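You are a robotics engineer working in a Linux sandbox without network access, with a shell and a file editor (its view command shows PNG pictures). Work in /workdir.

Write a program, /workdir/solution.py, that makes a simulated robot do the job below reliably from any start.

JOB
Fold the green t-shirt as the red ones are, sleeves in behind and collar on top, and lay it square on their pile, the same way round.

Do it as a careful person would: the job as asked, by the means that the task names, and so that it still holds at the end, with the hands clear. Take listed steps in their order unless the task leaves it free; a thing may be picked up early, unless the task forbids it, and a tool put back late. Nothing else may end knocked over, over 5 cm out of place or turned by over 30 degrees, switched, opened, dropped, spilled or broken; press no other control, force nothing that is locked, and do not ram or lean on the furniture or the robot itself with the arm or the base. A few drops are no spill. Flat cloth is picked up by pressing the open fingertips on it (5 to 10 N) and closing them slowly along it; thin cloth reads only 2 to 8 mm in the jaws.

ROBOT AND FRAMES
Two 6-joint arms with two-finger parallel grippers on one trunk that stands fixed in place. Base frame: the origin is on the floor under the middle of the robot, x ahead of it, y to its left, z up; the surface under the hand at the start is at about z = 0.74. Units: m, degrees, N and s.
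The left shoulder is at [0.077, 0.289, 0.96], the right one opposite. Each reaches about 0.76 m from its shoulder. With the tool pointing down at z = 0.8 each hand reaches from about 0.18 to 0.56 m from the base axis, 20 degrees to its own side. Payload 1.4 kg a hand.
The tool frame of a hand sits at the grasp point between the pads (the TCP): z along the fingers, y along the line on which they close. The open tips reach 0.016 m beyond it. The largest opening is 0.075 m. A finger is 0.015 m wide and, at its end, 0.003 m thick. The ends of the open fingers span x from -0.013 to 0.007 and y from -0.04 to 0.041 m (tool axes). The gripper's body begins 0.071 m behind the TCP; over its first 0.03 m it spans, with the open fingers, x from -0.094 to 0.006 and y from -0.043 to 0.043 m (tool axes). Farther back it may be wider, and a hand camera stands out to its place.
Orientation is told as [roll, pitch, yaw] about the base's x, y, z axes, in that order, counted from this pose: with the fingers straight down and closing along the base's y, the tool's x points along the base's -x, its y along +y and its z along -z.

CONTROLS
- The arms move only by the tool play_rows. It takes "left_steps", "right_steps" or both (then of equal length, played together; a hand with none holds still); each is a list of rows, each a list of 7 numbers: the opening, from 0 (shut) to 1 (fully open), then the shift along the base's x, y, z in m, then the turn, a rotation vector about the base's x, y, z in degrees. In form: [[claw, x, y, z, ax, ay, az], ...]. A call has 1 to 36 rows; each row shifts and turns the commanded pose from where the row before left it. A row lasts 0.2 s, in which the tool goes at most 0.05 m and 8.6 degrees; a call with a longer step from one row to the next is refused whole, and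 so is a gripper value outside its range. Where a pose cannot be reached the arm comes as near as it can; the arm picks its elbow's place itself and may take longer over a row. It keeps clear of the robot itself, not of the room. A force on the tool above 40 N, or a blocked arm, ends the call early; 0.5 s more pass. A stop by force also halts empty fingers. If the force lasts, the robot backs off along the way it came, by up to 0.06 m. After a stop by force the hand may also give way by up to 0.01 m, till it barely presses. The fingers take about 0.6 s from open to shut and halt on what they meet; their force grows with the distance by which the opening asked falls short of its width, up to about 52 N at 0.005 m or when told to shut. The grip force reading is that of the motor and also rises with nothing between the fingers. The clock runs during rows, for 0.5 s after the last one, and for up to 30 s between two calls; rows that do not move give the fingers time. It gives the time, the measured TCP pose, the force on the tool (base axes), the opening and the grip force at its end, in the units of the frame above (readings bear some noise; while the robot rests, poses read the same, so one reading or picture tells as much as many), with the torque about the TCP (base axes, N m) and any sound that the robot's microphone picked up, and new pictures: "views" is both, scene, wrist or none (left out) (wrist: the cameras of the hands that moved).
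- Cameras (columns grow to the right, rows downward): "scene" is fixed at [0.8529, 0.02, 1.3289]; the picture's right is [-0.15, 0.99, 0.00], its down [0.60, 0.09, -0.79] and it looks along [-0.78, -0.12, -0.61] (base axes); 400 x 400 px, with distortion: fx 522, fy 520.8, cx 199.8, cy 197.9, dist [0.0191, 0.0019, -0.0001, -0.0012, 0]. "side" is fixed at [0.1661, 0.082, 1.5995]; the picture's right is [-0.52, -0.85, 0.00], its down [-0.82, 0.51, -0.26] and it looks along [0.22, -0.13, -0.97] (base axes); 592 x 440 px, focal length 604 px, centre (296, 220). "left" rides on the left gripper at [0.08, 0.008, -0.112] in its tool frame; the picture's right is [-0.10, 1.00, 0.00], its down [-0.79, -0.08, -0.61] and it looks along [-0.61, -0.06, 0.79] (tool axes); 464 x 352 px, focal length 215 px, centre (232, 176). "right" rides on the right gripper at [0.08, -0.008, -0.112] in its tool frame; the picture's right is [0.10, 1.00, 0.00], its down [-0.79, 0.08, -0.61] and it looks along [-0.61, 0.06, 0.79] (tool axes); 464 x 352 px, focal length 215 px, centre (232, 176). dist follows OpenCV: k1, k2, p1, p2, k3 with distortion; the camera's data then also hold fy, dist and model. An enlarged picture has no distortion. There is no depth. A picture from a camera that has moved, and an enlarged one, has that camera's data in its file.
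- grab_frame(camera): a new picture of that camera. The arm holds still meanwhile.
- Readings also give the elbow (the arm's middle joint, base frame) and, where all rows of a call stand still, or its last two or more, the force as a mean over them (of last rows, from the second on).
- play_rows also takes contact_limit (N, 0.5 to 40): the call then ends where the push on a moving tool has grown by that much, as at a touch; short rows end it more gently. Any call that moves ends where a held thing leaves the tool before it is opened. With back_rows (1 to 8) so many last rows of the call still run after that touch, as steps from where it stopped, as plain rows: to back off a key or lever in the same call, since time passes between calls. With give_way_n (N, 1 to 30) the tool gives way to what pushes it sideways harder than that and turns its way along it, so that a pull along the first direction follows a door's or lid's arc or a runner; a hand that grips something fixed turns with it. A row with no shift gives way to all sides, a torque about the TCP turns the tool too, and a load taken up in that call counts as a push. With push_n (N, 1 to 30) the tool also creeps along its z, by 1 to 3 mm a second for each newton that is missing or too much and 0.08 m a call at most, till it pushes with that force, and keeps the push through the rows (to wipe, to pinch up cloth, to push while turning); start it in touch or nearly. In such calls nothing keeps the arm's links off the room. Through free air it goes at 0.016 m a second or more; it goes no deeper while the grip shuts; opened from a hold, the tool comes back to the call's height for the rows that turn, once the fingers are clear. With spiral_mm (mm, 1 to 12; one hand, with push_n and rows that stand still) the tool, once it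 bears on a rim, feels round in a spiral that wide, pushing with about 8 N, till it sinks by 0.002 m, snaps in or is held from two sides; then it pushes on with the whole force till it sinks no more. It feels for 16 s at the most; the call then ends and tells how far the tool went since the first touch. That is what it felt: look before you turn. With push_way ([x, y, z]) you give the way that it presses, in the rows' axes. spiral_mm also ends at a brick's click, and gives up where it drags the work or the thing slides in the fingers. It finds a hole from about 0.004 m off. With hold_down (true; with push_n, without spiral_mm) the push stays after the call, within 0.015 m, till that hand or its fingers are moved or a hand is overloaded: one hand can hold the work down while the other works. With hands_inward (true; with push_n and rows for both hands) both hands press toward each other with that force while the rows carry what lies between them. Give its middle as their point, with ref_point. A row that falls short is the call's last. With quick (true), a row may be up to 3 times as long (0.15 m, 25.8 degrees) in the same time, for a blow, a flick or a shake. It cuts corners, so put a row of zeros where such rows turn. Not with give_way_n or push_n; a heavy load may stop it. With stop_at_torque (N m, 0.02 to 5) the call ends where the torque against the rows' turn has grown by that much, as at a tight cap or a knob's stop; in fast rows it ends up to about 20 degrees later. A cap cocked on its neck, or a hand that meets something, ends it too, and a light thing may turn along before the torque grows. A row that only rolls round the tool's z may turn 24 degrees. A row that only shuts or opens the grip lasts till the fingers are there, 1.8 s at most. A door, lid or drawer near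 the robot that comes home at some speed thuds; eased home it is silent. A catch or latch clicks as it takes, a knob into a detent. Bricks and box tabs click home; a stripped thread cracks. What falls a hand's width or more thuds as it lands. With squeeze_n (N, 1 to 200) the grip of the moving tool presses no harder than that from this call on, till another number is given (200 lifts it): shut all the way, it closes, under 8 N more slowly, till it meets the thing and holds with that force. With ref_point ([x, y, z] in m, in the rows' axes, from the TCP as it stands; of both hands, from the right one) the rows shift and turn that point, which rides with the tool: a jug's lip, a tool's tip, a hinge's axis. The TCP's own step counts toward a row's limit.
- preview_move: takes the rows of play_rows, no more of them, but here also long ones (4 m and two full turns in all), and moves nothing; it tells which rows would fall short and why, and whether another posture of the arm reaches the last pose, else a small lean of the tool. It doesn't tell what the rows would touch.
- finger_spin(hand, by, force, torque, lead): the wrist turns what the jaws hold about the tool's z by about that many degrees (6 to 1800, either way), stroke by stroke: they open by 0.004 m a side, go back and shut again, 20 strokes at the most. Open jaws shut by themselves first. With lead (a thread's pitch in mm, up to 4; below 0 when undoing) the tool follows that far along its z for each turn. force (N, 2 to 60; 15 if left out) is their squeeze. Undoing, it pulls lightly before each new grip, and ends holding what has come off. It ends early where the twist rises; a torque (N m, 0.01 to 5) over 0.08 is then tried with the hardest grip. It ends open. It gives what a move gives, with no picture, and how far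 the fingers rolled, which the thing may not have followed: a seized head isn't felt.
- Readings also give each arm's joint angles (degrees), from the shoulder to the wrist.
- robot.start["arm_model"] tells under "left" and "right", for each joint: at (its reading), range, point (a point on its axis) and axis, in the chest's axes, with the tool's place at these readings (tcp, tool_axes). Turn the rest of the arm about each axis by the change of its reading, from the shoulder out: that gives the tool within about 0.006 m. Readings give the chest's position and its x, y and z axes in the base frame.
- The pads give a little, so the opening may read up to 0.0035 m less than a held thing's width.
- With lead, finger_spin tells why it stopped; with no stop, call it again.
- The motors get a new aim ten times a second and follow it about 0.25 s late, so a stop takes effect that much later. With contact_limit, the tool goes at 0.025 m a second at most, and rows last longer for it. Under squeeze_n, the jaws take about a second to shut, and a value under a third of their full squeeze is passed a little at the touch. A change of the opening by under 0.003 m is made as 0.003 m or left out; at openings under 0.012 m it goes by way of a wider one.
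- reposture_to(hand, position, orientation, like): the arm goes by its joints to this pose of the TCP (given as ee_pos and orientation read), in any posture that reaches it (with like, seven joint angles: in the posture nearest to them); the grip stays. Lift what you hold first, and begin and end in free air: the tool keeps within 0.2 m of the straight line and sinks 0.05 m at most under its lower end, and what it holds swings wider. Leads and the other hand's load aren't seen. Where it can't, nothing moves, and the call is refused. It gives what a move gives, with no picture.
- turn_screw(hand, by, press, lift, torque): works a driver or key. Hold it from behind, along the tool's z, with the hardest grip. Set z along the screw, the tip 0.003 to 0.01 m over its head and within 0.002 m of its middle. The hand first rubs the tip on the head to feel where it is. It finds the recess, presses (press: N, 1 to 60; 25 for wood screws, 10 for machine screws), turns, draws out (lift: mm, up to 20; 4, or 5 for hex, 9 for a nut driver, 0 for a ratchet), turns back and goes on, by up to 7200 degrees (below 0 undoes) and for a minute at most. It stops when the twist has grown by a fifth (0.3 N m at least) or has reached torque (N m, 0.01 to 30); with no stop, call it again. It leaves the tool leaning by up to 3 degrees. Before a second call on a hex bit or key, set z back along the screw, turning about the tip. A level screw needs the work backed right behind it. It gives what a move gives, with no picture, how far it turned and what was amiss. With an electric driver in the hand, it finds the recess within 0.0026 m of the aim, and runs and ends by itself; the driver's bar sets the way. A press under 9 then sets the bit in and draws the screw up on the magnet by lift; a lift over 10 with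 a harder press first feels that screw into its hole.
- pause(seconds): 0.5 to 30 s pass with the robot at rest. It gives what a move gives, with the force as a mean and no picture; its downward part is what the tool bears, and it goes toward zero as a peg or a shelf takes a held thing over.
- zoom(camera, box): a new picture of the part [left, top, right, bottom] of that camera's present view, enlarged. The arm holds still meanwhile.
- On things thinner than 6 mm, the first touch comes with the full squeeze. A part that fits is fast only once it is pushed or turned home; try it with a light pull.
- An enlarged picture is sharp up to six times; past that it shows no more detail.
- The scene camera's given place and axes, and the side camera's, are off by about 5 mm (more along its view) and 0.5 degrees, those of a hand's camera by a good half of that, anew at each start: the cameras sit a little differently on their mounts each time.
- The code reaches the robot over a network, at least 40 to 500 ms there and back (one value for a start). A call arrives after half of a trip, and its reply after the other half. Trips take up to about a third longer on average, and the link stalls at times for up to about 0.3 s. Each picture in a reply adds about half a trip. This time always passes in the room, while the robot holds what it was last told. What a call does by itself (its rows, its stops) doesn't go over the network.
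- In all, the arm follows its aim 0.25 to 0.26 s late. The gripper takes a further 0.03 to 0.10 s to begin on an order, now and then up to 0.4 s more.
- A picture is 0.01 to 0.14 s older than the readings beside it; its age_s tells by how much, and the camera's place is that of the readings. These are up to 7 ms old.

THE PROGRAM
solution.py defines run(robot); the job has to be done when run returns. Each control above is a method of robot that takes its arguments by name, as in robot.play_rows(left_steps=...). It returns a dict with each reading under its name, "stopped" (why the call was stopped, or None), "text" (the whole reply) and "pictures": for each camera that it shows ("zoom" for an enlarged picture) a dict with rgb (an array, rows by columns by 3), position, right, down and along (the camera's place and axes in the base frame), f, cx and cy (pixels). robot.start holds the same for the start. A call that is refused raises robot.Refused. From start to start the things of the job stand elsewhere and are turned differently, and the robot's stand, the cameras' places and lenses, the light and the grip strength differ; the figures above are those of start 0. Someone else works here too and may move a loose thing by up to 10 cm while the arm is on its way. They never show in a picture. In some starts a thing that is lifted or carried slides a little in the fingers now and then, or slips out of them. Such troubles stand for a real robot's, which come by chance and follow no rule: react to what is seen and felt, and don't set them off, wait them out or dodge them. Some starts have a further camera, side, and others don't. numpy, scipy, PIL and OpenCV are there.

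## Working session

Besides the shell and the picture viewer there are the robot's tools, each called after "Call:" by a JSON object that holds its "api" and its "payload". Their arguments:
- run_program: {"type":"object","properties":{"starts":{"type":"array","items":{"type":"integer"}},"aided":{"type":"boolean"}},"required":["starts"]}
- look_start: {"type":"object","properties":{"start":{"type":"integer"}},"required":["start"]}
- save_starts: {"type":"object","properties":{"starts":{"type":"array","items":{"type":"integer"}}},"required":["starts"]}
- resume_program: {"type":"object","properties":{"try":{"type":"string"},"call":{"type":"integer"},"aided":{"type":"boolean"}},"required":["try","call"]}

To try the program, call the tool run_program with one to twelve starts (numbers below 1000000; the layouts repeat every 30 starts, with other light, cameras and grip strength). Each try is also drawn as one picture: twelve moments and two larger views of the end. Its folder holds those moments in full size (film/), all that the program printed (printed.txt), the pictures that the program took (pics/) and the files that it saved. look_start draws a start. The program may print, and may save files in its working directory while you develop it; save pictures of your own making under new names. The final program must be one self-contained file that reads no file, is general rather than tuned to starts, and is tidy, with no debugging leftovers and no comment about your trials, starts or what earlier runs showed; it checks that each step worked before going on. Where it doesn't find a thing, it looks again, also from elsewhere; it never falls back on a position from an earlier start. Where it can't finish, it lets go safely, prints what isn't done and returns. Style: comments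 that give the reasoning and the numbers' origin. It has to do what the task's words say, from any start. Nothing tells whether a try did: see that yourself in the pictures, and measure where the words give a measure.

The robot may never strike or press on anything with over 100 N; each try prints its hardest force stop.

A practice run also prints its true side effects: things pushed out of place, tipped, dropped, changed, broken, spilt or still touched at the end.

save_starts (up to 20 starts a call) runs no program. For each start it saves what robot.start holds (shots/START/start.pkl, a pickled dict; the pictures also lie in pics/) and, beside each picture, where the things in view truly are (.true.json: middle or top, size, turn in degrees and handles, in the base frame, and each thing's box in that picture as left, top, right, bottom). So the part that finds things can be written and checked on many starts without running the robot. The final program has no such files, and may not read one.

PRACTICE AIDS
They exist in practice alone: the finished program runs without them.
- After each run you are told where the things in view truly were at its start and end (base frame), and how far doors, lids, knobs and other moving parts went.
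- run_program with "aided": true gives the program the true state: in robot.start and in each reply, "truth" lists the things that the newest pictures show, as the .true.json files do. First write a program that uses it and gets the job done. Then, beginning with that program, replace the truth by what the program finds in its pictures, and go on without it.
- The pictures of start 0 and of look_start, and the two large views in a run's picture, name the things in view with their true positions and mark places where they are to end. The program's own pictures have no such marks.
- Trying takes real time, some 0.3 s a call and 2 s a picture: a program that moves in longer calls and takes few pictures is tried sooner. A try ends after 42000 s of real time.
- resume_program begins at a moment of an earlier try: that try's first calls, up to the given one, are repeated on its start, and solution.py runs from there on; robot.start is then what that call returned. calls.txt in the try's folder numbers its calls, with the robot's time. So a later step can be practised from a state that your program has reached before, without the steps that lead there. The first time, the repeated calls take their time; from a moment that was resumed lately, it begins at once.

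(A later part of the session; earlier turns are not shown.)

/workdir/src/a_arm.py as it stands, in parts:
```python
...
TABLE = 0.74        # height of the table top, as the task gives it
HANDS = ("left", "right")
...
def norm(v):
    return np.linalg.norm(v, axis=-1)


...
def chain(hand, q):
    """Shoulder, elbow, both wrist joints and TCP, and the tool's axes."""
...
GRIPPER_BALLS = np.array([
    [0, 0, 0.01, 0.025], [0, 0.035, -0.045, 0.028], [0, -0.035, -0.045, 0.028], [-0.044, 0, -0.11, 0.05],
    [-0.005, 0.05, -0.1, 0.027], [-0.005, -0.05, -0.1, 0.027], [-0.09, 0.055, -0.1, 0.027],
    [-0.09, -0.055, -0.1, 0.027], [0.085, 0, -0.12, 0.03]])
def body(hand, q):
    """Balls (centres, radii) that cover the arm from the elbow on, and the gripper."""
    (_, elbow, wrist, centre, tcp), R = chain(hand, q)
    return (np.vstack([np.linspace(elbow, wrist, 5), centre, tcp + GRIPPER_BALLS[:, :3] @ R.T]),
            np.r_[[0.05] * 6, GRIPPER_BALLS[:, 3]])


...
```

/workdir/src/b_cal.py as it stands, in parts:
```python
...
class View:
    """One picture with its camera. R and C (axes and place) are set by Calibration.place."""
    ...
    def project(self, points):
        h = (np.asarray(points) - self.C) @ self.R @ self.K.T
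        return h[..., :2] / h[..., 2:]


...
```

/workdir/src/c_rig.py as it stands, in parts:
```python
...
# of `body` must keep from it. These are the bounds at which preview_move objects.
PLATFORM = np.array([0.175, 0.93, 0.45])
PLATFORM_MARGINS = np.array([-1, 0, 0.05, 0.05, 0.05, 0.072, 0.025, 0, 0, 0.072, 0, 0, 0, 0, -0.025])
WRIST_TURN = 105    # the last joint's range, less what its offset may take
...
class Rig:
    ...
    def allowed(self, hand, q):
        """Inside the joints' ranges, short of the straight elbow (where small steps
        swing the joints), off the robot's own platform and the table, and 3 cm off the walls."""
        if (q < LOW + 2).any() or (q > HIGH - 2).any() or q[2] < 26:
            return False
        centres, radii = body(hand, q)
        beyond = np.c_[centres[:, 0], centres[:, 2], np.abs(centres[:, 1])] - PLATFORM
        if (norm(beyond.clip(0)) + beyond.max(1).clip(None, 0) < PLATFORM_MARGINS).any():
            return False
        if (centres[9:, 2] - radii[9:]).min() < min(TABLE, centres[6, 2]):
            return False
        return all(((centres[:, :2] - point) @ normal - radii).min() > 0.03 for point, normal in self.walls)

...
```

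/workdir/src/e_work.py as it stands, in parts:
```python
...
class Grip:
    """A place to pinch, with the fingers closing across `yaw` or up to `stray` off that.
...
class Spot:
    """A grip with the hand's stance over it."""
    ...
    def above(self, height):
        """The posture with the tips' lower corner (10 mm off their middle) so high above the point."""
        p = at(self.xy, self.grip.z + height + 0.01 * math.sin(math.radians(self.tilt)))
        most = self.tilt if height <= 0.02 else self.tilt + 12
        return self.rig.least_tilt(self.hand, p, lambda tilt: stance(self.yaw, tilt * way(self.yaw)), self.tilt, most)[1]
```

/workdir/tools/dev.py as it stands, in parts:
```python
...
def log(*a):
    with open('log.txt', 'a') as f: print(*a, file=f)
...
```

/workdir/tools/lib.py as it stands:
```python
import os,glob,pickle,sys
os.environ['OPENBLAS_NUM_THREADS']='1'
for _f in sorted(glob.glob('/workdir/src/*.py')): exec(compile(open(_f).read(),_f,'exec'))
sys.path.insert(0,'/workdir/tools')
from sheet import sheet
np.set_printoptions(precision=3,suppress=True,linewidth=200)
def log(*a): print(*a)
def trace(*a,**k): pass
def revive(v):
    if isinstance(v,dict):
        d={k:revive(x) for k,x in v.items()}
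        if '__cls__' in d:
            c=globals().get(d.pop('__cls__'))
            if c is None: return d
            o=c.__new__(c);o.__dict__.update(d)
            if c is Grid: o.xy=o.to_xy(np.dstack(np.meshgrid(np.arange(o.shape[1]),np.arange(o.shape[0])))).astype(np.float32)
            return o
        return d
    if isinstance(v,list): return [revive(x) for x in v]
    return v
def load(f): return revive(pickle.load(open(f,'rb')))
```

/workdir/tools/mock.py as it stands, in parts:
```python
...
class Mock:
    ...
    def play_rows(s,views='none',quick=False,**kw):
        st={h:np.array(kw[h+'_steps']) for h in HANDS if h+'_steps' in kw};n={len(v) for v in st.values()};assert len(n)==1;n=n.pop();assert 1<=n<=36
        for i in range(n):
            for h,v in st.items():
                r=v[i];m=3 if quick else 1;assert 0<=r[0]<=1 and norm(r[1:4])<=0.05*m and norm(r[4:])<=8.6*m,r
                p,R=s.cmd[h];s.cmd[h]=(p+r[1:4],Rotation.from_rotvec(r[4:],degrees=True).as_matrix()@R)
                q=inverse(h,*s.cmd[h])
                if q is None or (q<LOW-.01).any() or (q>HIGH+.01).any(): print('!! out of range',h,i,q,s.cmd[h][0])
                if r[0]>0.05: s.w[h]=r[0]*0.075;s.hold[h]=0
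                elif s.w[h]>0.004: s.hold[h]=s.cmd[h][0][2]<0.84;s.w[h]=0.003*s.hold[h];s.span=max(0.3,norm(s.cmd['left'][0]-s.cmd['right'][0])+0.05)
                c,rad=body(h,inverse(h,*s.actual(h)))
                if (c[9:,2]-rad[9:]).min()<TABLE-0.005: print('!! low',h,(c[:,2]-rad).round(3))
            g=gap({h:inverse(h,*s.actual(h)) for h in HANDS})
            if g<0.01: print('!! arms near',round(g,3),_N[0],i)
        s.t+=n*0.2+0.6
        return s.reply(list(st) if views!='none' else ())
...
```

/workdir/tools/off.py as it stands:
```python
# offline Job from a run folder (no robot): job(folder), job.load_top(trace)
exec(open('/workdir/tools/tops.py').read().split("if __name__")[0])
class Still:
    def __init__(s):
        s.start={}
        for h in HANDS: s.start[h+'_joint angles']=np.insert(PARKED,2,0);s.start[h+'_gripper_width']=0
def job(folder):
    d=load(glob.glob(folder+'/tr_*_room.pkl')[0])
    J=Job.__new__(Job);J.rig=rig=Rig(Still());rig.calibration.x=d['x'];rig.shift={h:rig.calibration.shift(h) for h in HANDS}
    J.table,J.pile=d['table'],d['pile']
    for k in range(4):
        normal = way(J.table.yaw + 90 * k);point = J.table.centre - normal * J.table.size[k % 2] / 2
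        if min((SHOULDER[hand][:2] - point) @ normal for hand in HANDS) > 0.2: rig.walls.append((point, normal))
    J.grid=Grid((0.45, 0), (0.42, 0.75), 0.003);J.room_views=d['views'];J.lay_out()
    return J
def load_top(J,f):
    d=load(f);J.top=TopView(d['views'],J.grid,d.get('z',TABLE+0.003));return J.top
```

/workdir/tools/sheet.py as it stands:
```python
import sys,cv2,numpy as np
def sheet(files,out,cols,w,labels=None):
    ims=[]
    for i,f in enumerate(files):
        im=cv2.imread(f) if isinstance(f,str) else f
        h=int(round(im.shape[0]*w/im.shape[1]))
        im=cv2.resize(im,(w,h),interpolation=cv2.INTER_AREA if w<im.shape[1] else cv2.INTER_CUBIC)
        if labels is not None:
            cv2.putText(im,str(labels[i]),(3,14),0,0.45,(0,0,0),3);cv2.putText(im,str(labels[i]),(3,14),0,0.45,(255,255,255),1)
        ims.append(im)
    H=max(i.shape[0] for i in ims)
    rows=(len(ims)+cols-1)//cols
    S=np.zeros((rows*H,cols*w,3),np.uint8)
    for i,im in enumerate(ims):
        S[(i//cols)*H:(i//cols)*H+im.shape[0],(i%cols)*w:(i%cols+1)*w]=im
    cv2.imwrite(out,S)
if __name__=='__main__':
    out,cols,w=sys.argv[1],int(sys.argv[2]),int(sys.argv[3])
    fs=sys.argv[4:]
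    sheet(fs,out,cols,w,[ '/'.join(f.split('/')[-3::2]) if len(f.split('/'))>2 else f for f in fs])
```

```bash
cd /workdir && for s in 17 18 22 27 28 29; do echo "=== $s"; grep -E '#' runs/012_start$s/log.txt | grep -E 'lie|side|no plan|turn_over|over|stretch' | grep -v hover | sed -E 's/np.float64//g; s/array//g; s/ +/ /g; s/[][()]//g; s/\x27//g; s/turn_over\?.*/TO/; s/stretch ([0-9.]+) ([0-9.]+).*/s\1:\2/' | tr '\n' ' ' | cut -c1-1100; echo; done; grep -h 'meet the robot' runs/012_start*/log.txt | sed -E 's/.*play_rows//; s/F\[[^]]*\]//g; s/out of reach.*row ([0-9]+):.*short/r\1/' | awk '{k=$2 $3 $7 $8} {print}' | cut -c1-150 | awk 'NR%5==1'
```

```text
=== 17
 # lie 0.27 61 0.034  # s0.389:0.381  # s0.419:0.405  # s0.449:0.424  # lie 0.56 178 0.091  # TO  # s0.265:0.261  # s0.295:0.282  # s0.325:0.294  # lie 0.94 6 0.127  # TO  # no plan {left: 0.251, 0.086, right: 0.582, 0.138}  # side -1  0.252 -0.134  0.576 -0.192  # no plan {left:  0.262, -0.123, right:  0.569, -0.178}  # side 1 0.233 0.134 0.558 0.224  # no plan {left: 0.245, 0.125, right: 0.554, 0.209}  # lie 0.99 7 0.127  # TO  # no plan {left: 0.249, 0.086, right: 0.583, 0.143}  # side -1  0.25 -0.139  0.579 -0.186  # no plan {left:  0.26 , -0.127, right:  0.573, -0.172}  # side 1 0.229 0.134 0.556 0.23   # no plan {left: 0.241, 0.127, right: 0.553, 0.215}  # lie 1.03 7 0.128  # TO  # no plan {left: 0.248, 0.087, right: 0.582, 0.145}  # side -1  0.244 -0.144  0.576 -0.188  # s0.315:0.362  # s0.345:0.385  # s0.375:0.417  # s0.405:0.446  # s0.435:0.475  # lie 0.88 2 0.124  # TO  # over 2 0.1139  # lie 0.72 4 0.114  # no plan {right:  0.227, -0.129}  # no plan {left:  0.227, -0.129} 

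=== 18
 # lie 0.27 103 0.033  # s0.399:0.394  # s0.429:0.421  # s0.459:0.441  # s0.489:0.452  # lie 0.64 172 0.096  # TO  # s0.265:0.265  # s0.295:0.288  # s0.325:0.301  # lie 0.99 11 0.129  # TO  # no plan {left: 0.258, 0.093, right: 0.576, 0.151}  # side -1  0.261 -0.147  0.591 -0.176  # no plan {left:  0.271, -0.136, right:  0.583, -0.163}  # side 1 0.234 0.146 0.535 0.26   # no plan {left: 0.247, 0.138, right: 0.531, 0.245}  # s0.265:0.262  # s0.295:0.281  # s0.325:0.293  # lie 0.94 0 0.128  # TO  # no plan {left: 0.265, 0.073, right: 0.616, 0.088}  # side -1  0.236 -0.147  0.565 -0.208  # s0.315:0.345  # s0.345:0.371  # s0.375:0.401  # s0.405:0.432  # s0.435:0.463  # lie 0.99 0 0.128  # TO  # no plan {left: 0.265, 0.074, right: 0.617, 0.079}  # side -1  0.235 -0.146  0.561 -0.221  # lie 0.88 -3 0.128  # TO  # no plan {left: 0.265, 0.074, right: 0.617, 0.077}  # side 1 0.26 0.123 0.603 0.184  # no plan {left: 0.271, 0.113, right: 0.596, 0.171}  # s0.265:0.256  # s0.295:0.281  # s0.325:0.298 

=== 22
 # lie 0.26 148 0.033  # s0.401:0.396  # s0.431:0.421  # s0.461:0.439  # lie 0.71 175 0.097  # TO  # s0.265:0.27  # s0.295:0.285  # lie 0.34 -163 0.114  # lie 0.32 -161 0.043  # s0.337:0.337  # s0.367:0.361  # s0.397:0.386  # s0.427:0.401  # lie 0.37 149 0.047  # s0.424:0.423  # s0.454:0.44  # s0.484:0.457  # lie 0.71 -45 0.097  # TO  # side 1 0.308 0.268 0.563 0.135  # s0.315:0.318  # s0.345:0.335  # s0.375:0.35 

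=== 27
 # lie 0.27 114 0.03  # lie 0.29 50 0.034  # s0.294:0.294  # s0.324:0.316  # s0.354:0.343  # s0.384:0.362  # lie 0.6 -118 0.073  # TO 

=== 28
 # lie 0.27 94 0.031  # lie 0.27 146 0.033  # s0.393:0.391  # s0.423:0.413  # s0.453:0.439  # s0.483:0.458  # lie 0.36 30 0.068  # TO  # s0.429:0.424  # s0.459:0.449  # s0.489:0.477  # s0.519:0.496  # lie 0.27 103 0.042  # s0.273:0.269  # s0.303:0.291  # s0.333:0.304  # lie 0.35 2 0.047  # s0.423:0.419  # s0.453:0.439  # s0.483:0.459  # lie 0.72 -36 0.085  # TO  # side 1 0.272 0.185 0.52 0.079  # s0.315:0.306  # s0.345:0.321 

=== 29
 # lie 0.27 -44 0.033  # s0.418:0.407  # s0.448:0.436  # s0.478:0.457  # lie 0.71 171 0.098  # TO  # s0.265:0.266  # s0.295:0.291  # s0.325:0.302  # lie 1.08 4 0.131  # TO  # s0.35:0.475  # s0.38:0.5  # s0.41:0.526  # s0.44:0.556  # s0.47:0.582  # over 2 0.0985  # lie 0.52 -17 0.098 

 l14:[0.4   0.186 0.766]  w0.0024 r14:[ 0.325 -0.108  0.772]  w0.0034 |!! right hand r14 by 0.009 m and 1.0 degrees)
 l15:[ 0.25  -0.131  0.762]  w0.03 r15:[ 0.573 -0.245  0.757]  w0.03 |!! left hand r7 by 0.005 m and 1.0 degrees)
 l9:[ 0.25  -0.136  0.762]  w0.03 r9:[ 0.545 -0.235  0.756]  w0.03 |!! left hand r1 by 0.017 m and 2.0 degrees)
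 l5:[ 0.25  -0.136  0.762]  w0.03 r5:[ 0.543 -0.236  0.755]  w0.03 |!! left hand r1 by 0.007 m and 1.0 degrees)
 l7:[ 0.242 -0.135  0.761]  w0.0304 r7:[ 0.538 -0.241  0.754]  w0.0297 |!! left hand r1 by 0.003 m and 1.0 degrees)
 l7:[ 0.241 -0.126  0.764]  w0.03 r7:[ 0.533 -0.216  0.758]  w0.0302 |!! left hand r1 by 0.005 m and 1.0 degrees)
 l9:[ 0.242 -0.122  0.764]  w0.0298 r9:[ 0.517 -0.221  0.76 ]  w0.03 |!! left hand r1 by 0.014 m and 0.0 degrees)
 l8:[ 0.246 -0.127  0.764]  w0.03 r8:[ 0.518 -0.229  0.758]  w0.03 |!! left hand r1 by 0.023 m and 2.0 degrees)
 l5:[ 0.248 -0.129  0.763]  w0.0298 r5:[ 0.518 -0.23   0.758]  w0.0294 |!! left hand r1 by 0.004 m and 1.0 degrees)
 l7:[0.258 0.092 0.76 ]  w0.03 r7:[0.58  0.084 0.756]  w0.03 |!! left hand r1 by 0.003 m and 1.0 degrees)
 l5:[0.244 0.031 0.762]  w0.0184 r5:[0.568 0.083 0.749]  w0.0208 |!! left hand r1 by 0.027 m and 4.0 degrees)
 l9:[0.244 0.116 0.762]  w0.0299 r9:[ 0.259 -0.12   0.758]  w0.0299 |!! left hand r1 by 0.011 m and 1.0 degrees)
 l15:[0.242 0.119 0.762]  w0.0299 r15:[ 0.257 -0.126  0.758]  w0.0299 |!! left hand r5 by 0.004 m and 0.0 degrees)
 l6:[0.242 0.119 0.762]  w0.0299 r6:[ 0.256 -0.125  0.757]  w0.0299 |!! left hand r1 by 0.005 m and 0.0 degrees)
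 l15:[0.242 0.074 0.761]  w0.0299 r15:[0.572 0.122 0.774]  w0.0299 |!! left hand r6 by 0.004 m and 0.0 degrees)
 l6:[0.243 0.074 0.761]  w0.0299 r6:[0.573 0.121 0.765]  w0.0299 |!! left hand r1 by 0.005 m and 0.0 degrees)
 l13:[0.21  0.083 0.777]  w0.0299 r13:[ 0.433 -0.102  0.76 ]  w0.0299 |!! left hand r10 by 0.007 m and 5.0 degrees)
 l7:[ 0.249 -0.145  0.763]  w0.0301 r7:[ 0.551 -0.195  0.756]  w0.0299 |!! left hand r1 by 0.031 m and 4.0 degrees)
 l7:[ 0.243 -0.146  0.764]  w0.0301 r7:[ 0.557 -0.214  0.755]  w0.0301 |!! left hand r1 by 0.032 m and 4.0 degrees)
 l15:[0.248 0.086 0.762]  w0.03 r15:[0.57  0.106 0.758]  w0.03 |!! left hand r8 by 0.004 m and 1.0 degrees)
 l4:[0.414 0.19  0.767]  w0.0296 r4:[ 0.327 -0.108  0.764]  w0.0303 |!! right hand r1 by 0.026 m and 10.0 degrees)
```

```bash
cd /workdir
cat > /tmp/t2.py <<'EOF'
exec(open('/workdir/tools/lib.py').read())
D=pickle.load(open('/workdir/data/body.pkl','rb'))
rows=[]
for d,g in D['rawB']:
    for h,q in d.items():
        c,r=body(h,q);beyond=np.c_[c[:,0],c[:,2],np.abs(c[:,1])]-PLATFORM
        m=(norm(beyond.clip(0))+beyond.max(1).clip(None,0)-PLATFORM_MARGINS)
        if len(d)==1: rows.append([m.min(),m.argmin(),*c[-1],*c[5],*c[6]])
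rows=np.array(rows);print(len(rows),np.percentile(rows[:,0],[5,25,50,75,90,95,99]))
o=rows[np.argsort(-rows[:,0])][:14];print(o)
low=rows[(rows[:,4]<0.875)&(np.abs(rows[:,3])<0.25)];print(low[np.argsort(low[:,2])][:,[0,2,3,4]].T)
EOF
python3 /tmp/t2.py; python3 -c "
import pickle;d=pickle.load(open('/workdir/shots/0/start.pkl','rb'));print(d['text'][:100]);print([k for k in d]); print(d['arm_model'].keys())"
```

```text
557 [-0.038 -0.024 -0.015 -0.007 -0.002  0.011  0.03 ]
[[ 0.095  6.     0.125  0.038  1.128  0.022 -0.018  1.199  0.095 -0.094  1.05 ]
 [ 0.083  6.    -0.012 -0.03   1.143  0.096 -0.099  1.19   0.099 -0.001  1.038]
 [ 0.076  6.     0.147  0.062  1.148  0.014  0.042  1.178  0.096 -0.027  1.031]
 [ 0.033 14.     0.183 -0.061  0.859  0.29  -0.131  0.909  0.288 -0.053  0.745]
 [ 0.032 14.     0.182  0.28   0.86   0.289  0.335  0.926  0.28   0.32   0.745]
 [ 0.031 14.     0.181 -0.246  0.855  0.285 -0.207  0.936  0.288 -0.194  0.755]
 [ 0.029 14.     0.179 -0.413  0.855  0.288 -0.377  0.93   0.297 -0.426  0.755]
 [ 0.028 14.     0.178 -0.39   0.823  0.276 -0.404  0.918  0.297 -0.451  0.744]
 [ 0.027 14.     0.177 -0.188  0.842  0.284 -0.193  0.928  0.297 -0.141  0.754]
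 [ 0.027  5.     0.177  0.117  0.839  0.274  0.07   0.923  0.271  0.037  0.745]
 [ 0.027 14.     0.177 -0.18   0.86   0.28  -0.118  0.926  0.262 -0.12   0.745]
 [ 0.027 14.     0.177  0.094  0.845  0.289  0.101  0.924  0.288  0.036  0.754]
 [ 0.027 14.     0.177  0.177  0.853  0.277  0.239  0.924  0.297  0.175  0.755]
 [ 0.026  5.     0.184 -0.428  0.873  0.161 -0.548  0.935  0.184 -0.529  0.756]]
[[-0.011  0.011  0.013  0.014 -0.025  0.021  0.022  0.023  0.024  0.006  0.025  0.009  0.017  0.027  0.027 -0.01   0.027  0.027  0.027  0.007  0.017  0.031  0.033  0.023 -0.039 -0.03  -0.031 -0.048
  -0.038 -0.028 -0.023 -0.038 -0.053 -0.047 -0.005 -0.014]
 [ 0.145  0.161  0.163  0.164  0.169  0.171  0.172  0.173  0.174  0.174  0.175  0.176  0.176  0.177  0.177  0.177  0.177  0.177  0.177  0.178  0.179  0.181  0.183  0.185  0.19   0.197  0.198  0.212
   0.217  0.26   0.29   0.295  0.323  0.335  0.339  0.356]
 [-0.236 -0.016  0.173 -0.097  0.133 -0.036  0.022 -0.024 -0.047  0.194  0.2    0.109 -0.173  0.177  0.094 -0.042 -0.18  -0.188  0.117  0.052  0.122 -0.246 -0.061 -0.129 -0.039 -0.016 -0.076 -0.037
  -0.232  0.102  0.051 -0.177 -0.128  0.009 -0.227 -0.037]
 [ 0.874  0.873  0.872  0.87   0.79   0.861  0.86   0.86   0.823  0.873  0.852  0.873  0.833  0.853  0.845  0.865  0.86   0.842  0.839  0.813  0.809  0.855  0.859  0.86   0.808  0.842  0.857  0.813
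   0.873  0.847  0.852  0.846  0.865  0.864  0.872  0.868]]
time: 0.0
left_ee_pos: [0.3143, 0.1117, 0.9764]
left_orientation: [-0.5, -0.2, 0.0]
left_ft_force: [
['stopped', 'text', 'time', 'left_ee_pos', 'left_orientation', 'left_ft_force', 'left_wrist_torque', 'left_gripper_width', 'left_gripper_force', 'left_joint angles', 'left_elbow', 'right_ee_pos', 'right_orientation', 'right_ft_force', 'right_wrist_torque', 'right_gripper_width', 'right_gripper_force', 'right_joint angles', 'right_elbow', 'chest position', 'chest axes', 'pictures', 'arm_model']
dict_keys(['left', 'right'])
```

View /workdir/runs/012_start0/s_062_fold_scene.jpg

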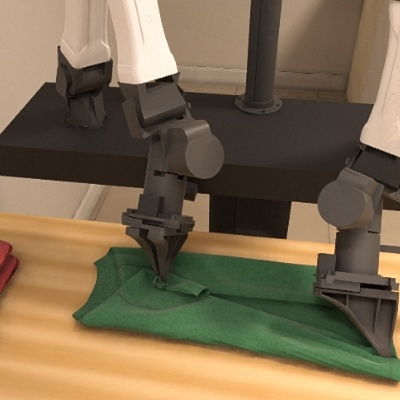

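```bash
cd /workdir && grep -E 'other arm|at its end|stretched' runs/012_start*/log.txt | sed -E 's/runs.012_start//; s/.log.txt:/ /; s/\[[0-9.]+\|[0-9]+\] play_rows//; s/F\[[^]]*\]//g; s/out of reach, approached as far as the arm can: row [0-9]+//; s/\(1 is at the shoulder\)//; s/the arm would meet the//' | cut -c1-200 | awk '{k=$1; n[k]++; if (n[k]<=3) print}'; grep -B4 -A2 '^41 ' runs/012_start27/log.txt | cut -c1-170
```

```text
0 43  l12:[ 0.257 -0.143  0.863]  w0.0301 r12:[ 0.552 -0.172  0.879]  w0.0301 |!! right hand  (row 12:  other arm; short by 0.032 m and 3.0 degrees)
0 44  l15:[ 0.26  -0.147  0.821]  w0.0301 r15:[ 0.556 -0.17   0.876]  w0.0301 |!! right hand  (row 1:  other arm; short by 0.053 m and 5.0 degrees)
11 51  l8:[ 0.247 -0.137  0.863]  w0.03 r8:[ 0.564 -0.242  0.854]  w0.03 |!! left hand  (row 8:  other arm; short by 0.003 m and 0.0 degrees)
11 56  l7:[ 0.251 -0.134  0.762]  w0.0304 r7:[ 0.571 -0.243  0.755]  w0.0297 |!! left hand  (row 4:  other arm; short by 0.007 m and 0.0 degrees)
11 57  l3:[ 0.247 -0.125  0.787]  w0.0304 r3:[ 0.535 -0.24   0.763]  w0.03 |!! left hand  (row 2:  other arm; short by 0.028 m and 0.0 degrees)
12 80  l14:[0.631 0.142 1.068]  w0.003 r14:[ 0.648 -0.152  1.113]  w0.0019 |!! right hand  (row 3: joint 3 at its end ; short by 0.037 m and 7.0 degrees)
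12 81  l11:[0.563 0.149 1.017]  w0.003 r11:[ 0.587 -0.154  1.05 ]  w0.0019 |!! right hand  (row 2: joint 3 at its end ; short by 0.031 m and 6.0 degrees)
12 82  l9:[0.536 0.147 0.99 ]  w0.003 r9:[ 0.575 -0.154  1.036]  w0.0019 |!! right hand  (row 1: joint 3, 4 at its end ; short by 0.059 m and 13.0 degrees)
14 49  l5:[0.244 0.031 0.762]  w0.0184 r5:[0.568 0.083 0.749]  w0.0208 |!! left hand  (row 1:  robot's body; short by 0.022 m and 2.0 degrees) |!! right hand out of reach, approached as far as the arm
14 54  l8:[0.372 0.054 1.136]  w0.0 r8:[ 0.4   -0.245  1.048]  w0.0 |!! right hand  (row 6: joint 4 at its end ; short by 0.024 m and 6.0 degrees)
17 63  r1:[ 0.573 -0.18   0.861]  w0.0299 |!! right hand  (row 1:  other arm; short by 0.009 m and 0.0 degrees)
17 85  l8:[0.409 0.152 1.23 ]  w0.0 r8:[ 0.329 -0.242  1.126]  w0.0 |!! right hand  (row 7: joint 4 at its end ; short by 0.031 m and 8.0 degrees)
17 87  l8:[0.225 0.131 0.858]  w0.0299 r8:[0.53  0.129 0.875]  w0.0299 |!! right hand  (row 8: the arm is stretched; short by 0.012 m and 3.0 degrees)
18 53  l17:[ 0.267 -0.126  0.883]  w0.0301 r17:[ 0.56  -0.197  0.862]  w0.0301 |!! left hand  (row 17:  other arm; short by 0.043 m and 5.0 degrees)
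18 67  l11:[ 0.245 -0.14   0.857]  w0.0301 r11:[ 0.548 -0.217  0.86 ]  w0.0301 |!! right hand  (row 11:  other arm; short by 0.008 m and 4.0 degrees)
18 75  l4:[ 0.239 -0.135  0.845]  w0.0302 r4:[ 0.508 -0.215  0.813]  w0.0297 |!! left hand  (row 4:  other arm; short by 0.011 m and 0.0 degrees)
22 39  l14:[0.568 0.148 1.031]  w0.0029 r14:[ 0.574 -0.14   0.994]  w0.0011 |!! right hand  (row 5: joint 3 at its end ; short by 0.024 m and 5.0 degrees)
22 40  l9:[0.536 0.149 0.996]  w0.0029 r9:[ 0.567 -0.141  0.99 ]  w0.0011 |!! right hand  (row 1: joint 3 at its end ; short by 0.031 m and 5.0 degrees)
22 41  l8:[0.502 0.149 0.967]  w0.0029 r8:[ 0.564 -0.137  0.988]  w0.0011 |!! right hand  (row 1: joint 3, 4 at its end ; short by 0.061 m and 12.0 degrees)
29 55  l10:[0.413 0.147 1.236]  w0.0 r10:[ 0.481 -0.169  1.202]  w0.0 |!! right hand  (row 9: joint 4 at its end ; short by 0.012 m and 1.0 degrees)
7 73  r15:[ 0.476 -0.428  0.982]  w0.0033 |!! right hand  (row 13: joint 4 at its end ; short by 0.036 m and 6.0 degrees)
40 [94.4|946] play_rows l6:[ 0.289 -0.007  1.192] F[-2.2, 6.6, -8.7] w0.0 r6:[ 0.369 -0.308  1.246] F[4.2, -2.3, 7.4] w0.0
   # laid 2 0.0732
   # lie 0.6 -118 0.073
   # turn_over? 0.0016 [np.float64(0.95), np.float64(0.39)] 0.317 {'left': array([ 0.466, -0.034]), 'right': array([ 0.289, -0.297])}
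41 [97.7|954] play_rows l7:[0.273 0.073 0.857] F[-0.3, 0.7, 0.4] w0.03 r7:[ 0.527 -0.035  0.873] F[-4.1, -1.2, 0.6] w0.03 |!! stopped in row 7 (right hand): the arm was b
42 [99.6|959] play_rows l1:[0.273 0.073 0.856] F[-0.4, -1.2, 1.0] w0.03 r1:[ 0.516 -0.048  0.83 ] F[-1.7, 0.2, -2.3] w0.03 |!! stopped in row 1 (right hand): the arm was 
43 [101.0|963] play_rows l1:[0.273 0.072 0.856] F[-0.3, -0.5, 0.8] w0.03 r1:[ 0.521 -0.045  0.846] F[10.1, 5.8, 0.0] w0.03 |!! stopped in row 1 (right hand): the force on
```

```bash
cd /workdir && python3 tools/tops.py v/a.png 7 270 'runs/012_start2[278]/tr_*trail.pkl' 'runs/012_start2[278]/tr_*laid.pkl' 'runs/012_start2[78]/tr_02[0-7]*h[eo][av]*.pkl' 2>&1 | tail -3; grep -hE 'pinched' runs/012_start2[78]/log.txt | sed -E 's/array//g' | head -8 | cut -c1-150
```

```text
   # pinched {'right': (([ 0.492, -0.466,  0.741]), ([ 0.489, -0.463]), -95, 0.0, 0.0)}
   # pinched {'right': (([ 0.48 , -0.238,  0.745]), ([ 0.477, -0.238]), -87, 0.0, 0.0031)}
   # pinched {'left': (([ 0.457, -0.157,  0.743]), ([ 0.454, -0.16 ]), -102, 38.0, 0.0042)}
   # pinched {'right': (([ 0.32 , -0.319,  0.745]), ([ 0.322, -0.321]), 63, 0.0, 0.0)}
   # pinched {'right': (([ 0.398, -0.1  ,  0.748]), ([ 0.397, -0.103]), 69, 0.0, 0.0025)}
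   # pinched {'left': (([0.444, 0.016, 0.741]), ([0.441, 0.017]), -104, 0.0, 0.0022)}
   # pinched {'right': (([0.459, 0.037, 0.749]), ([0.456, 0.035]), 16, 6.0, 0.0025)}
   # pinched {'left': (([0.499, 0.029, 0.741]), ([0.499, 0.028]), -134, 0.0, 0.0022)}
```

View /workdir/v/a.png

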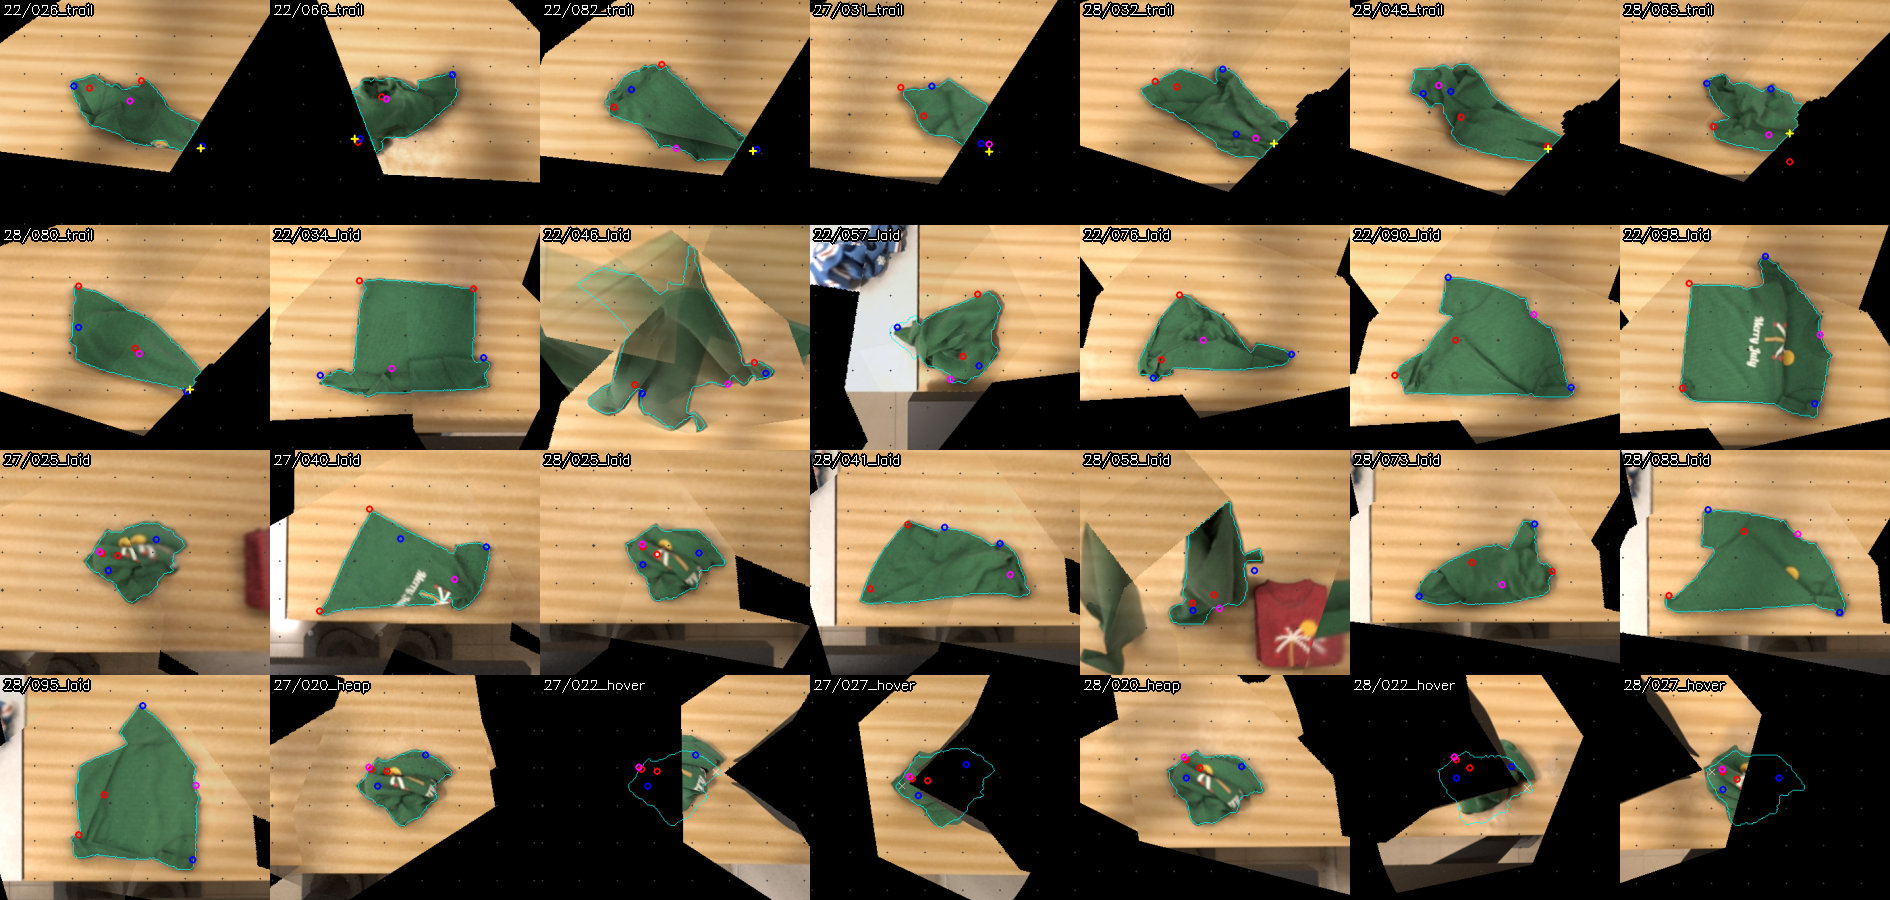

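```bash
cd /workdir && ls runs/012_start27/film | tail -5; python3 - <<'EOF'
from PIL import Image
im=Image.open('/workdir/runs/012_start27/film.png');print(im.size)
w,h=im.size
im.crop((0,int(h*0.55),w,h)).save('/workdir/v/a.png')
EOF
grep -E '^3[5-9] ' runs/012_start27/log.txt | cut -c1-150
```

```text
07_66s.png
08_81s.png
09_86s.png
10_98s.png
11_101s.png
(1280, 1000)
35 [84.8|764] play_rows l1:[0.64  0.061 1.118] F[11.1, -5.4, 4.2] w0.0039 r1:[ 0.641 -0.269  1.122] F[10.6, 0.5, 5.1] w0.0025
36 [85.9|789] play_rows l1:[0.639 0.074 1.119] F[11.0, -6.8, 5.3] w0.0039 r1:[ 0.641 -0.283  1.128] F[12.2, 0.3, 6.1] w0.0025
37 [86.8|809] play_rows l1:[0.639 0.084 1.122] F[7.3, -4.8, 3.1] w0.0039 r1:[ 0.64  -0.292  1.13 ] F[-11.0, 2.6, -6.6] w0.0025
38 [90.1|889] play_rows l12:[0.277 0.064 0.764] F[4.0, -5.7, -0.8] w0.0039 r12:[ 0.281 -0.281  0.759] F[3.7, 1.5, 1.3] w0.0025
39 [92.2|940] play_rows l7:[0.258 0.073 0.87 ] F[-4.1, 5.0, -1.7] w0.0297 r7:[ 0.259 -0.281  0.867] F[-0.7, 0.9, -2.3] w0.0305
```

View /workdir/v/a.png

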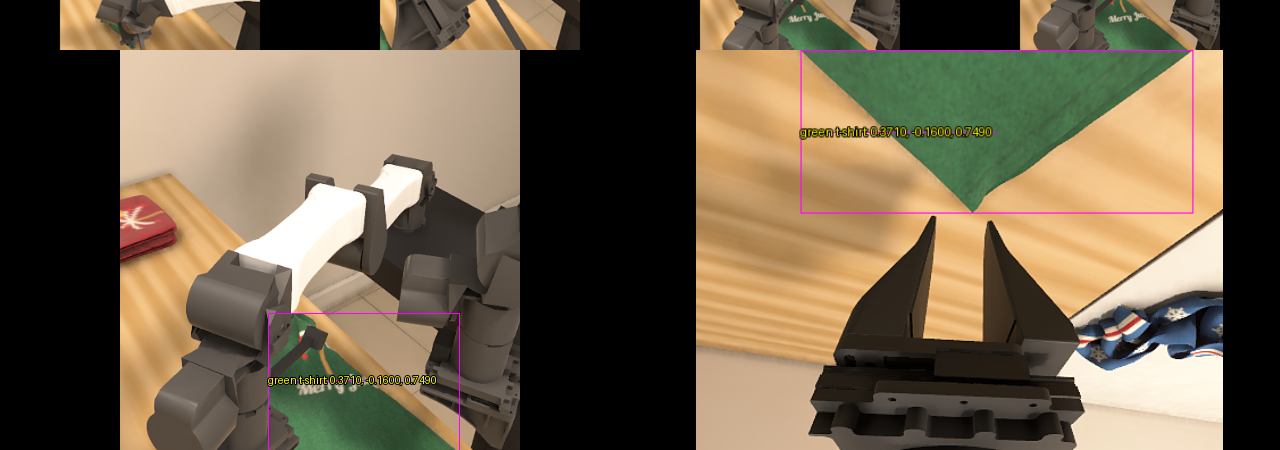

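```bash
cd /workdir && python3 - <<'EOF'
import json,glob,collections
out=collections.defaultdict(list)
for s in range(30):
    best=None
    for f in glob.glob(f'shots/{s}/**/*.true.json',recursive=True):
        d=json.load(open(f));d=d if isinstance(d,list) else d.get('things',d)
        for t in d:
            if 'red' in t['name'] and (best is None or t['middle'][2]>best[2]): best=t['middle']
    out[tuple(round(v,2) for v in best[:2]) if best else None].append(s)
for k in sorted(out,key=lambda k:k or (9,9)): print(k,out[k])
EOF
```

```text
Traceback (most recent call last):
  File "<stdin>", line 8, in <module>
KeyError: 'middle'
```

```bash
cd /workdir && python3 - <<'EOF'
import json,glob,collections
out=collections.defaultdict(list)
for s in range(30):
    best=None
    for f in glob.glob(f'shots/{s}/**/*.true.json',recursive=True):
        d=json.load(open(f));d=d if isinstance(d,list) else d.get('things',d)
        for t in d:
            p=[v for k,v in t.items() if isinstance(v,list) and len(v)==3 and k!='size' and not isinstance(v[0],list)][0]
            if 'red' in t['name'] and (best is None or p[2]>best[2]): best=p
    out[tuple(round(v,2) for v in best[:2]) if best else None].append(s)
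for k in sorted(out,key=lambda k:k or (9,9)): print(k,out[k])
print(t)
EOF
```

```text
(0.13, -0.59) [10]
(0.36, -0.68) [6]
(0.36, -0.63) [19]
(0.36, -0.58) [5, 11, 18]
(0.36, -0.53) [26]
(0.36, -0.48) [1, 9, 22]
(0.41, -0.68) [8, 28]
(0.41, -0.58) [13]
(0.41, -0.53) [7]
(0.41, -0.43) [0, 3, 12, 15, 21, 24, 29]
(0.46, -0.73) [27]
(0.46, -0.68) [14]
(0.46, -0.58) [17]
None [2, 4, 16, 20, 23, 25]
{'name': 'folded red t-shirt', 'centre': [0.42, -0.427, 0.75], 'size': [0.189, 0.229, 0.021], 'yaw': -91.0, 'tilt': 0, 'foot_top_z': [0.738, 0.762], 'box': [0, 138, 59, 215]}
```

```bash
cd /workdir && python3 - <<'EOF'
s=open('/workdir/src/a_arm.py').read()
s=s.replace('''    """Balls (centres, radii) that cover the arm from the elbow on, and the gripper."""
    (_, elbow, wrist, centre, tcp), R = chain(hand, q)
    return (np.vstack([np.linspace(elbow, wrist, 5), centre, tcp + GRIPPER_BALLS[:, :3] @ R.T]),
            np.r_[[0.05] * 6, GRIPPER_BALLS[:, 3]])''','''    """Balls (centres, radii) that cover the gripper, the wrist and the arm back to the shoulder."""
    (shoulder, elbow, wrist, centre, tcp), R = chain(hand, q)
    return (np.vstack([tcp + GRIPPER_BALLS[:, :3] @ R.T, centre, np.linspace(wrist, elbow, 5), np.linspace(elbow, shoulder, 5)[1:]]),
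            np.r_[GRIPPER_BALLS[:, 3], [0.05] * 10])''')
open('/workdir/src/a_arm.py','w').write(s)
s=open('/workdir/src/c_rig.py').read()
s=s.replace('''PLATFORM = np.array([0.175, 0.93, 0.45])
PLATFORM_MARGINS = np.array([-1, 0, 0.05, 0.05, 0.05, 0.072, 0.025, 0, 0, 0.072, 0, 0, 0, 0, -0.025])''','''PLATFORM = np.array([0.175, 0.93, 0.45])
PLATFORM_MARGINS = np.array([0.025, 0, 0, 0.072, 0, 0, 0, 0, 0.016, 0.072, 0.05, 0.05, 0.05, 0])''')
s=s.replace('''q[2] < 26''','q[2] < 33')
s=s.replace('''        beyond = np.c_[centres[:, 0], centres[:, 2], np.abs(centres[:, 1])] - PLATFORM
''','''        beyond = (np.c_[centres[:, 0], centres[:, 2], np.abs(centres[:, 1])] - PLATFORM)[:len(PLATFORM_MARGINS)]
        beyond[8, 1] += 0.06    # the camera is let closer to the platform's top
''')
s=s.replace("(centres[9:, 2] - radii[9:]).min() < min(TABLE, centres[6, 2])","(centres[3:, 2] - radii[3:]).min() < min(TABLE, centres[0, 2])")
open('/workdir/src/c_rig.py','w').write(s)
s=open('/workdir/tools/mock.py').read()
s=s.replace("c[9:,2]-rad[9:]","c[3:,2]-rad[3:]")
open('/workdir/tools/mock.py','w').write(s)
EOF
cat > /tmp/t3.py <<'EOF'
exec(open('/workdir/tools/off.py').read())
for s,L,R,note in ((0,((0.266,-0.136),42,0),((0.571,-0.164),-50,10),'refused hover 32mm'),(11,((0.251,-0.132),23,0),((0.572,-0.233),73,8),'marginal'),(13,((0.244,-0.114),33,0),((0.53,-0.215),110,0),'ok'),(11,((0.247,-0.132),21,0),((0.544,-0.229),95,0),'ok'),(7,((0.261,0.096),4,0),((0.588,0.116),34,42),'ok')):
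    J=job(f'runs/012_start{s}');J.rig.allowed=lambda h,q:True
    for z in (0,0.05,0.1):
        Q={h:Spot(J.rig,h,Grip(np.array(p[0]),0),p[1],p[2],0).above(z) for h,p in (('left',L),('right',R))}
        (a,ra),(b,rb)=(body(h,Q[h]) for h in HANDS);D=norm(a[:,None]-b)-ra[:,None]-rb
        print(s,note,z,round(D.min(),3),np.unravel_index(D.argmin(),D.shape),round(Q['right'][2]))
EOF
python3 /tmp/t3.py | sed 's/np.int64//g'
```

```text
0 refused hover 32mm 0 0.038 ((10), (14)) 35
0 refused hover 32mm 0.05 0.011 ((8), (16)) 26
0 refused hover 32mm 0.1 -0.013 ((8), (16)) 18
11 marginal 0 0.05 ((10), (14)) 35
11 marginal 0.05 0.047 ((10), (14)) 26
11 marginal 0.1 0.044 ((5), (15)) 20
13 ok 0 0.058 ((7), (6)) 67
13 ok 0.05 0.052 ((10), (13)) 64
13 ok 0.1 0.038 ((8), (16)) 57
11 ok 0 0.047 ((10), (14)) 56
11 ok 0.05 0.033 ((10), (14)) 52
11 ok 0.1 0.027 ((10), (14)) 43
7 ok 0 0.054 ((10), (12)) 38
7 ok 0.05 0.056 ((10), (11)) 35
7 ok 0.1 0.058 ((10), (11)) 23
```

```bash
cd /workdir && for s in 27 28; do grep -E '   T ' runs/012_start$s/log.txt | head -3 | cut -c1-150; done; python3 - <<'EOF'
exec(open('/workdir/tools/off.py').read())
ims=[]
for s,n in ((27,22),(28,22),(0,22),(7,22),(0,52),(0,60)):
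    d=load(f'runs/012_start{s}/tr_{n:03d}_hover.pkl')
    for v,m in zip(d['views'],d['marks']):
        im=v.rgb[...,::-1].copy();P=lambda p:np.round(v.project(np.c_[p,np.full(len(p),TABLE+0.002)])).astype(np.int32)
        o=d['outline'];o=o[norm(o-m)<0.08]
        for p in P(o): cv2.circle(im,tuple(p.tolist()),1,(255,255,0),-1)
        cv2.drawMarker(im,tuple(P([m])[0].tolist()),(0,0,255),1,10,1);cv2.polylines(im,[View.GRIPPER],True,(255,255,255),1);ims.append(im)
sheet(ims,'v/a.png',4,420,['']*len(ims))
EOF
```

```text
   T {'own_corners': [[0.497, -0.265, 0.742], [0.491, -0.307, 0.742], [0.534, -0.409, 0.741], [0.452, -0.282, 0.751]], 'neck': [0.502, -0.259, 0.743],
   T {'own_corners': [[0.497, -0.265, 0.742], [0.491, -0.307, 0.742], [0.534, -0.41, 0.741], [0.452, -0.282, 0.751]], 'neck': [0.502, -0.259, 0.743], 
   T {'own_corners': [[0.497, -0.265, 0.742], [0.491, -0.307, 0.742], [0.534, -0.409, 0.741], [0.452, -0.282, 0.751]], 'neck': [0.502, -0.259, 0.743],
   T {'own_corners': [[0.397, -0.132, 0.742], [0.376, -0.169, 0.742], [0.38, -0.281, 0.741], [0.349, -0.132, 0.751]], 'neck': [0.404, -0.128, 0.743], 
   T {'own_corners': [[0.397, -0.132, 0.742], [0.376, -0.169, 0.742], [0.38, -0.281, 0.741], [0.349, -0.132, 0.751]], 'neck': [0.404, -0.129, 0.743], 
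   T {'own_corners': [[0.397, -0.132, 0.742], [0.376, -0.169, 0.742], [0.381, -0.281, 0.741], [0.349, -0.132, 0.751]], 'neck': [0.404, -0.129, 0.742],
```

View /workdir/v/a.png

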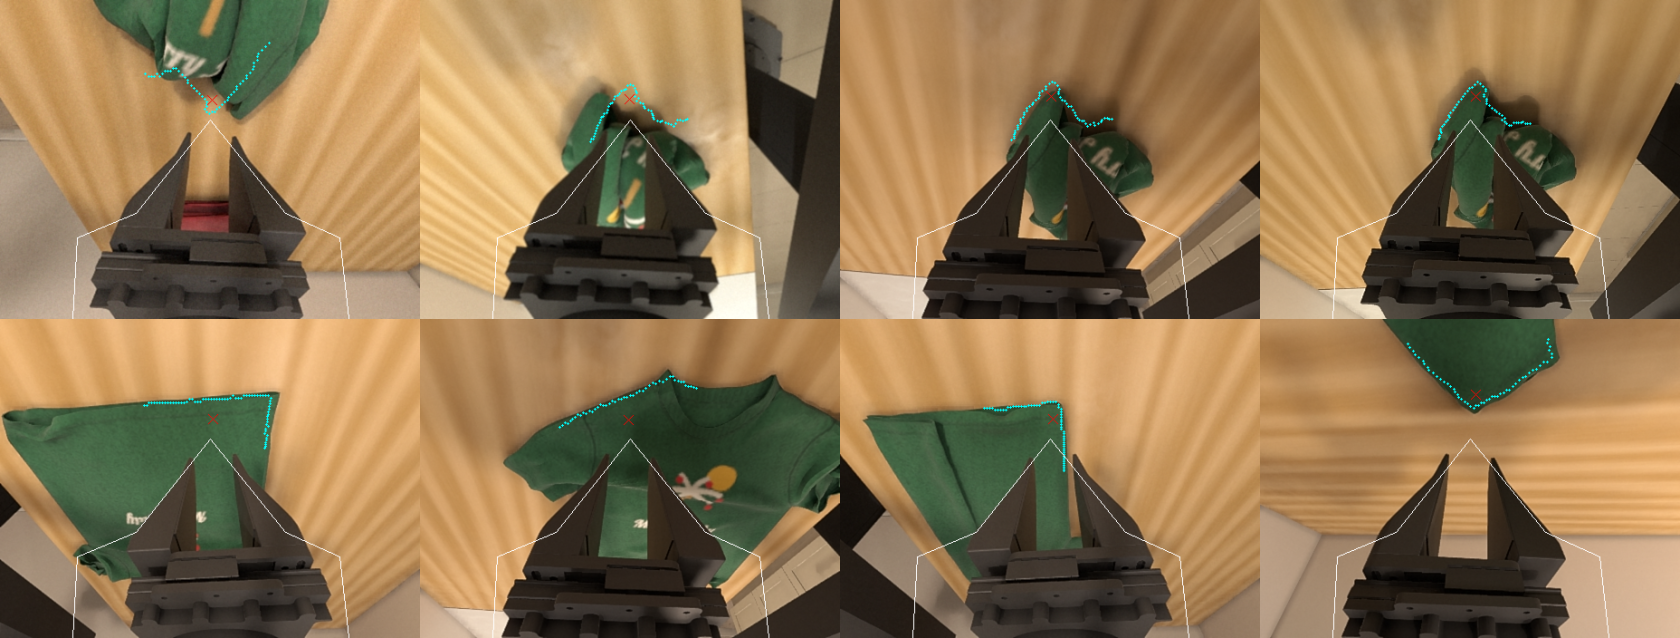

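```bash
cd /workdir && for s in 27 28; do awk '/^23 /{exit} /   T /{t=$0} /^(19|20|21|22) /{print substr($0,1,60)} END{print substr(t,1,150)}' runs/012_start$s/log.txt; done; python3 - <<'EOF'
exec(open('/workdir/tools/off.py').read())
for s in (27,28):
    for n in ('020_heap','022_hover'):
        d=load(f'runs/012_start{s}/tr_{n}.pkl');print(s,n,d['truth']['own_corners'][2],[v.C.round(2) for v in d['views']])
import itertools
for f in sorted(glob.glob('runs/01[02]_start*/log.txt')):
    T=[eval(l[5:])['own_corners'][2] for l in itertools.takewhile(lambda l:'pinched' not in l,open(f)) if l.startswith('   T')]
    d=norm(np.diff(np.array(T)[:,:2],axis=0)) if len(T)>1 else [0]
    print(f.split('/')[1][:11],np.round(max(d[:-1],default=0),3),end='; ')
EOF
```

```text
19 [42.7|112] play_rows l2:[0.39  0.05  0.858] F[7.0, -4.7, 
20 [44.8|117] play_rows l6:[0.394 0.178 1.002] F[0.0, 0.2, -
21 [46.3|119] play_rows l2:[0.299 0.321 1.04 ] F[1.6, -0.6, 
22 [49.2|124] play_rows r10:[ 0.488 -0.472  0.86 ] F[-4.9, 2
   T {'own_corners': [[0.497, -0.265, 0.742], [0.491, -0.307, 0.742], [0.534, -0.409, 0.741], [0.452, -0.282, 0.751]], 'neck': [0.502, -0.259, 0.743],
19 [48.5|110] play_rows l2:[0.391 0.105 0.856] F[-0.3, 0.4, 
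20 [50.9|115] play_rows l7:[0.397 0.175 0.929] F[0.2, -0.3, 
21 [53.1|120] play_rows l3:[0.302 0.322 1.042] F[3.3, 0.0, 2
22 [55.8|126] play_rows r8:[ 0.318 -0.326  0.852] F[-0.4, -1
   T {'own_corners': [[0.397, -0.132, 0.742], [0.376, -0.169, 0.742], [0.38, -0.281, 0.741], [0.349, -0.132, 0.751]], 'neck': [0.404, -0.128, 0.743], 
27 020_heap [0.534, -0.409, 0.741] [array([0.32, 0.21, 1.12]), array([ 0.41, -0.32,  1.32])]
27 022_hover [0.534, -0.409, 0.741] [array([ 0.49, -0.38,  0.96])]
28 020_heap [0.38, -0.281, 0.741] [array([0.32, 0.21, 1.04]), array([ 0.3 , -0.21,  1.32])]
28 022_hover [0.38, -0.281, 0.741] [array([ 0.29, -0.4 ,  0.96])]
010_start0 0; 010_start1 0; 010_start14 0; 010_start18 0; 010_start19 0; 010_start2 0; 010_start21 0; 010_start23 0; 010_start3 0; 010_start4 0; 010_start5 0; 010_start8 0; 012_start0 0; 012_start11 0; 012_start12 0; 012_start13 0; 012_start14 0; 012_start17 0; 012_start18 0; 012_start22 0; 012_start27 0; 012_start28 0; 012_start29 0; 012_start7 0; 
```

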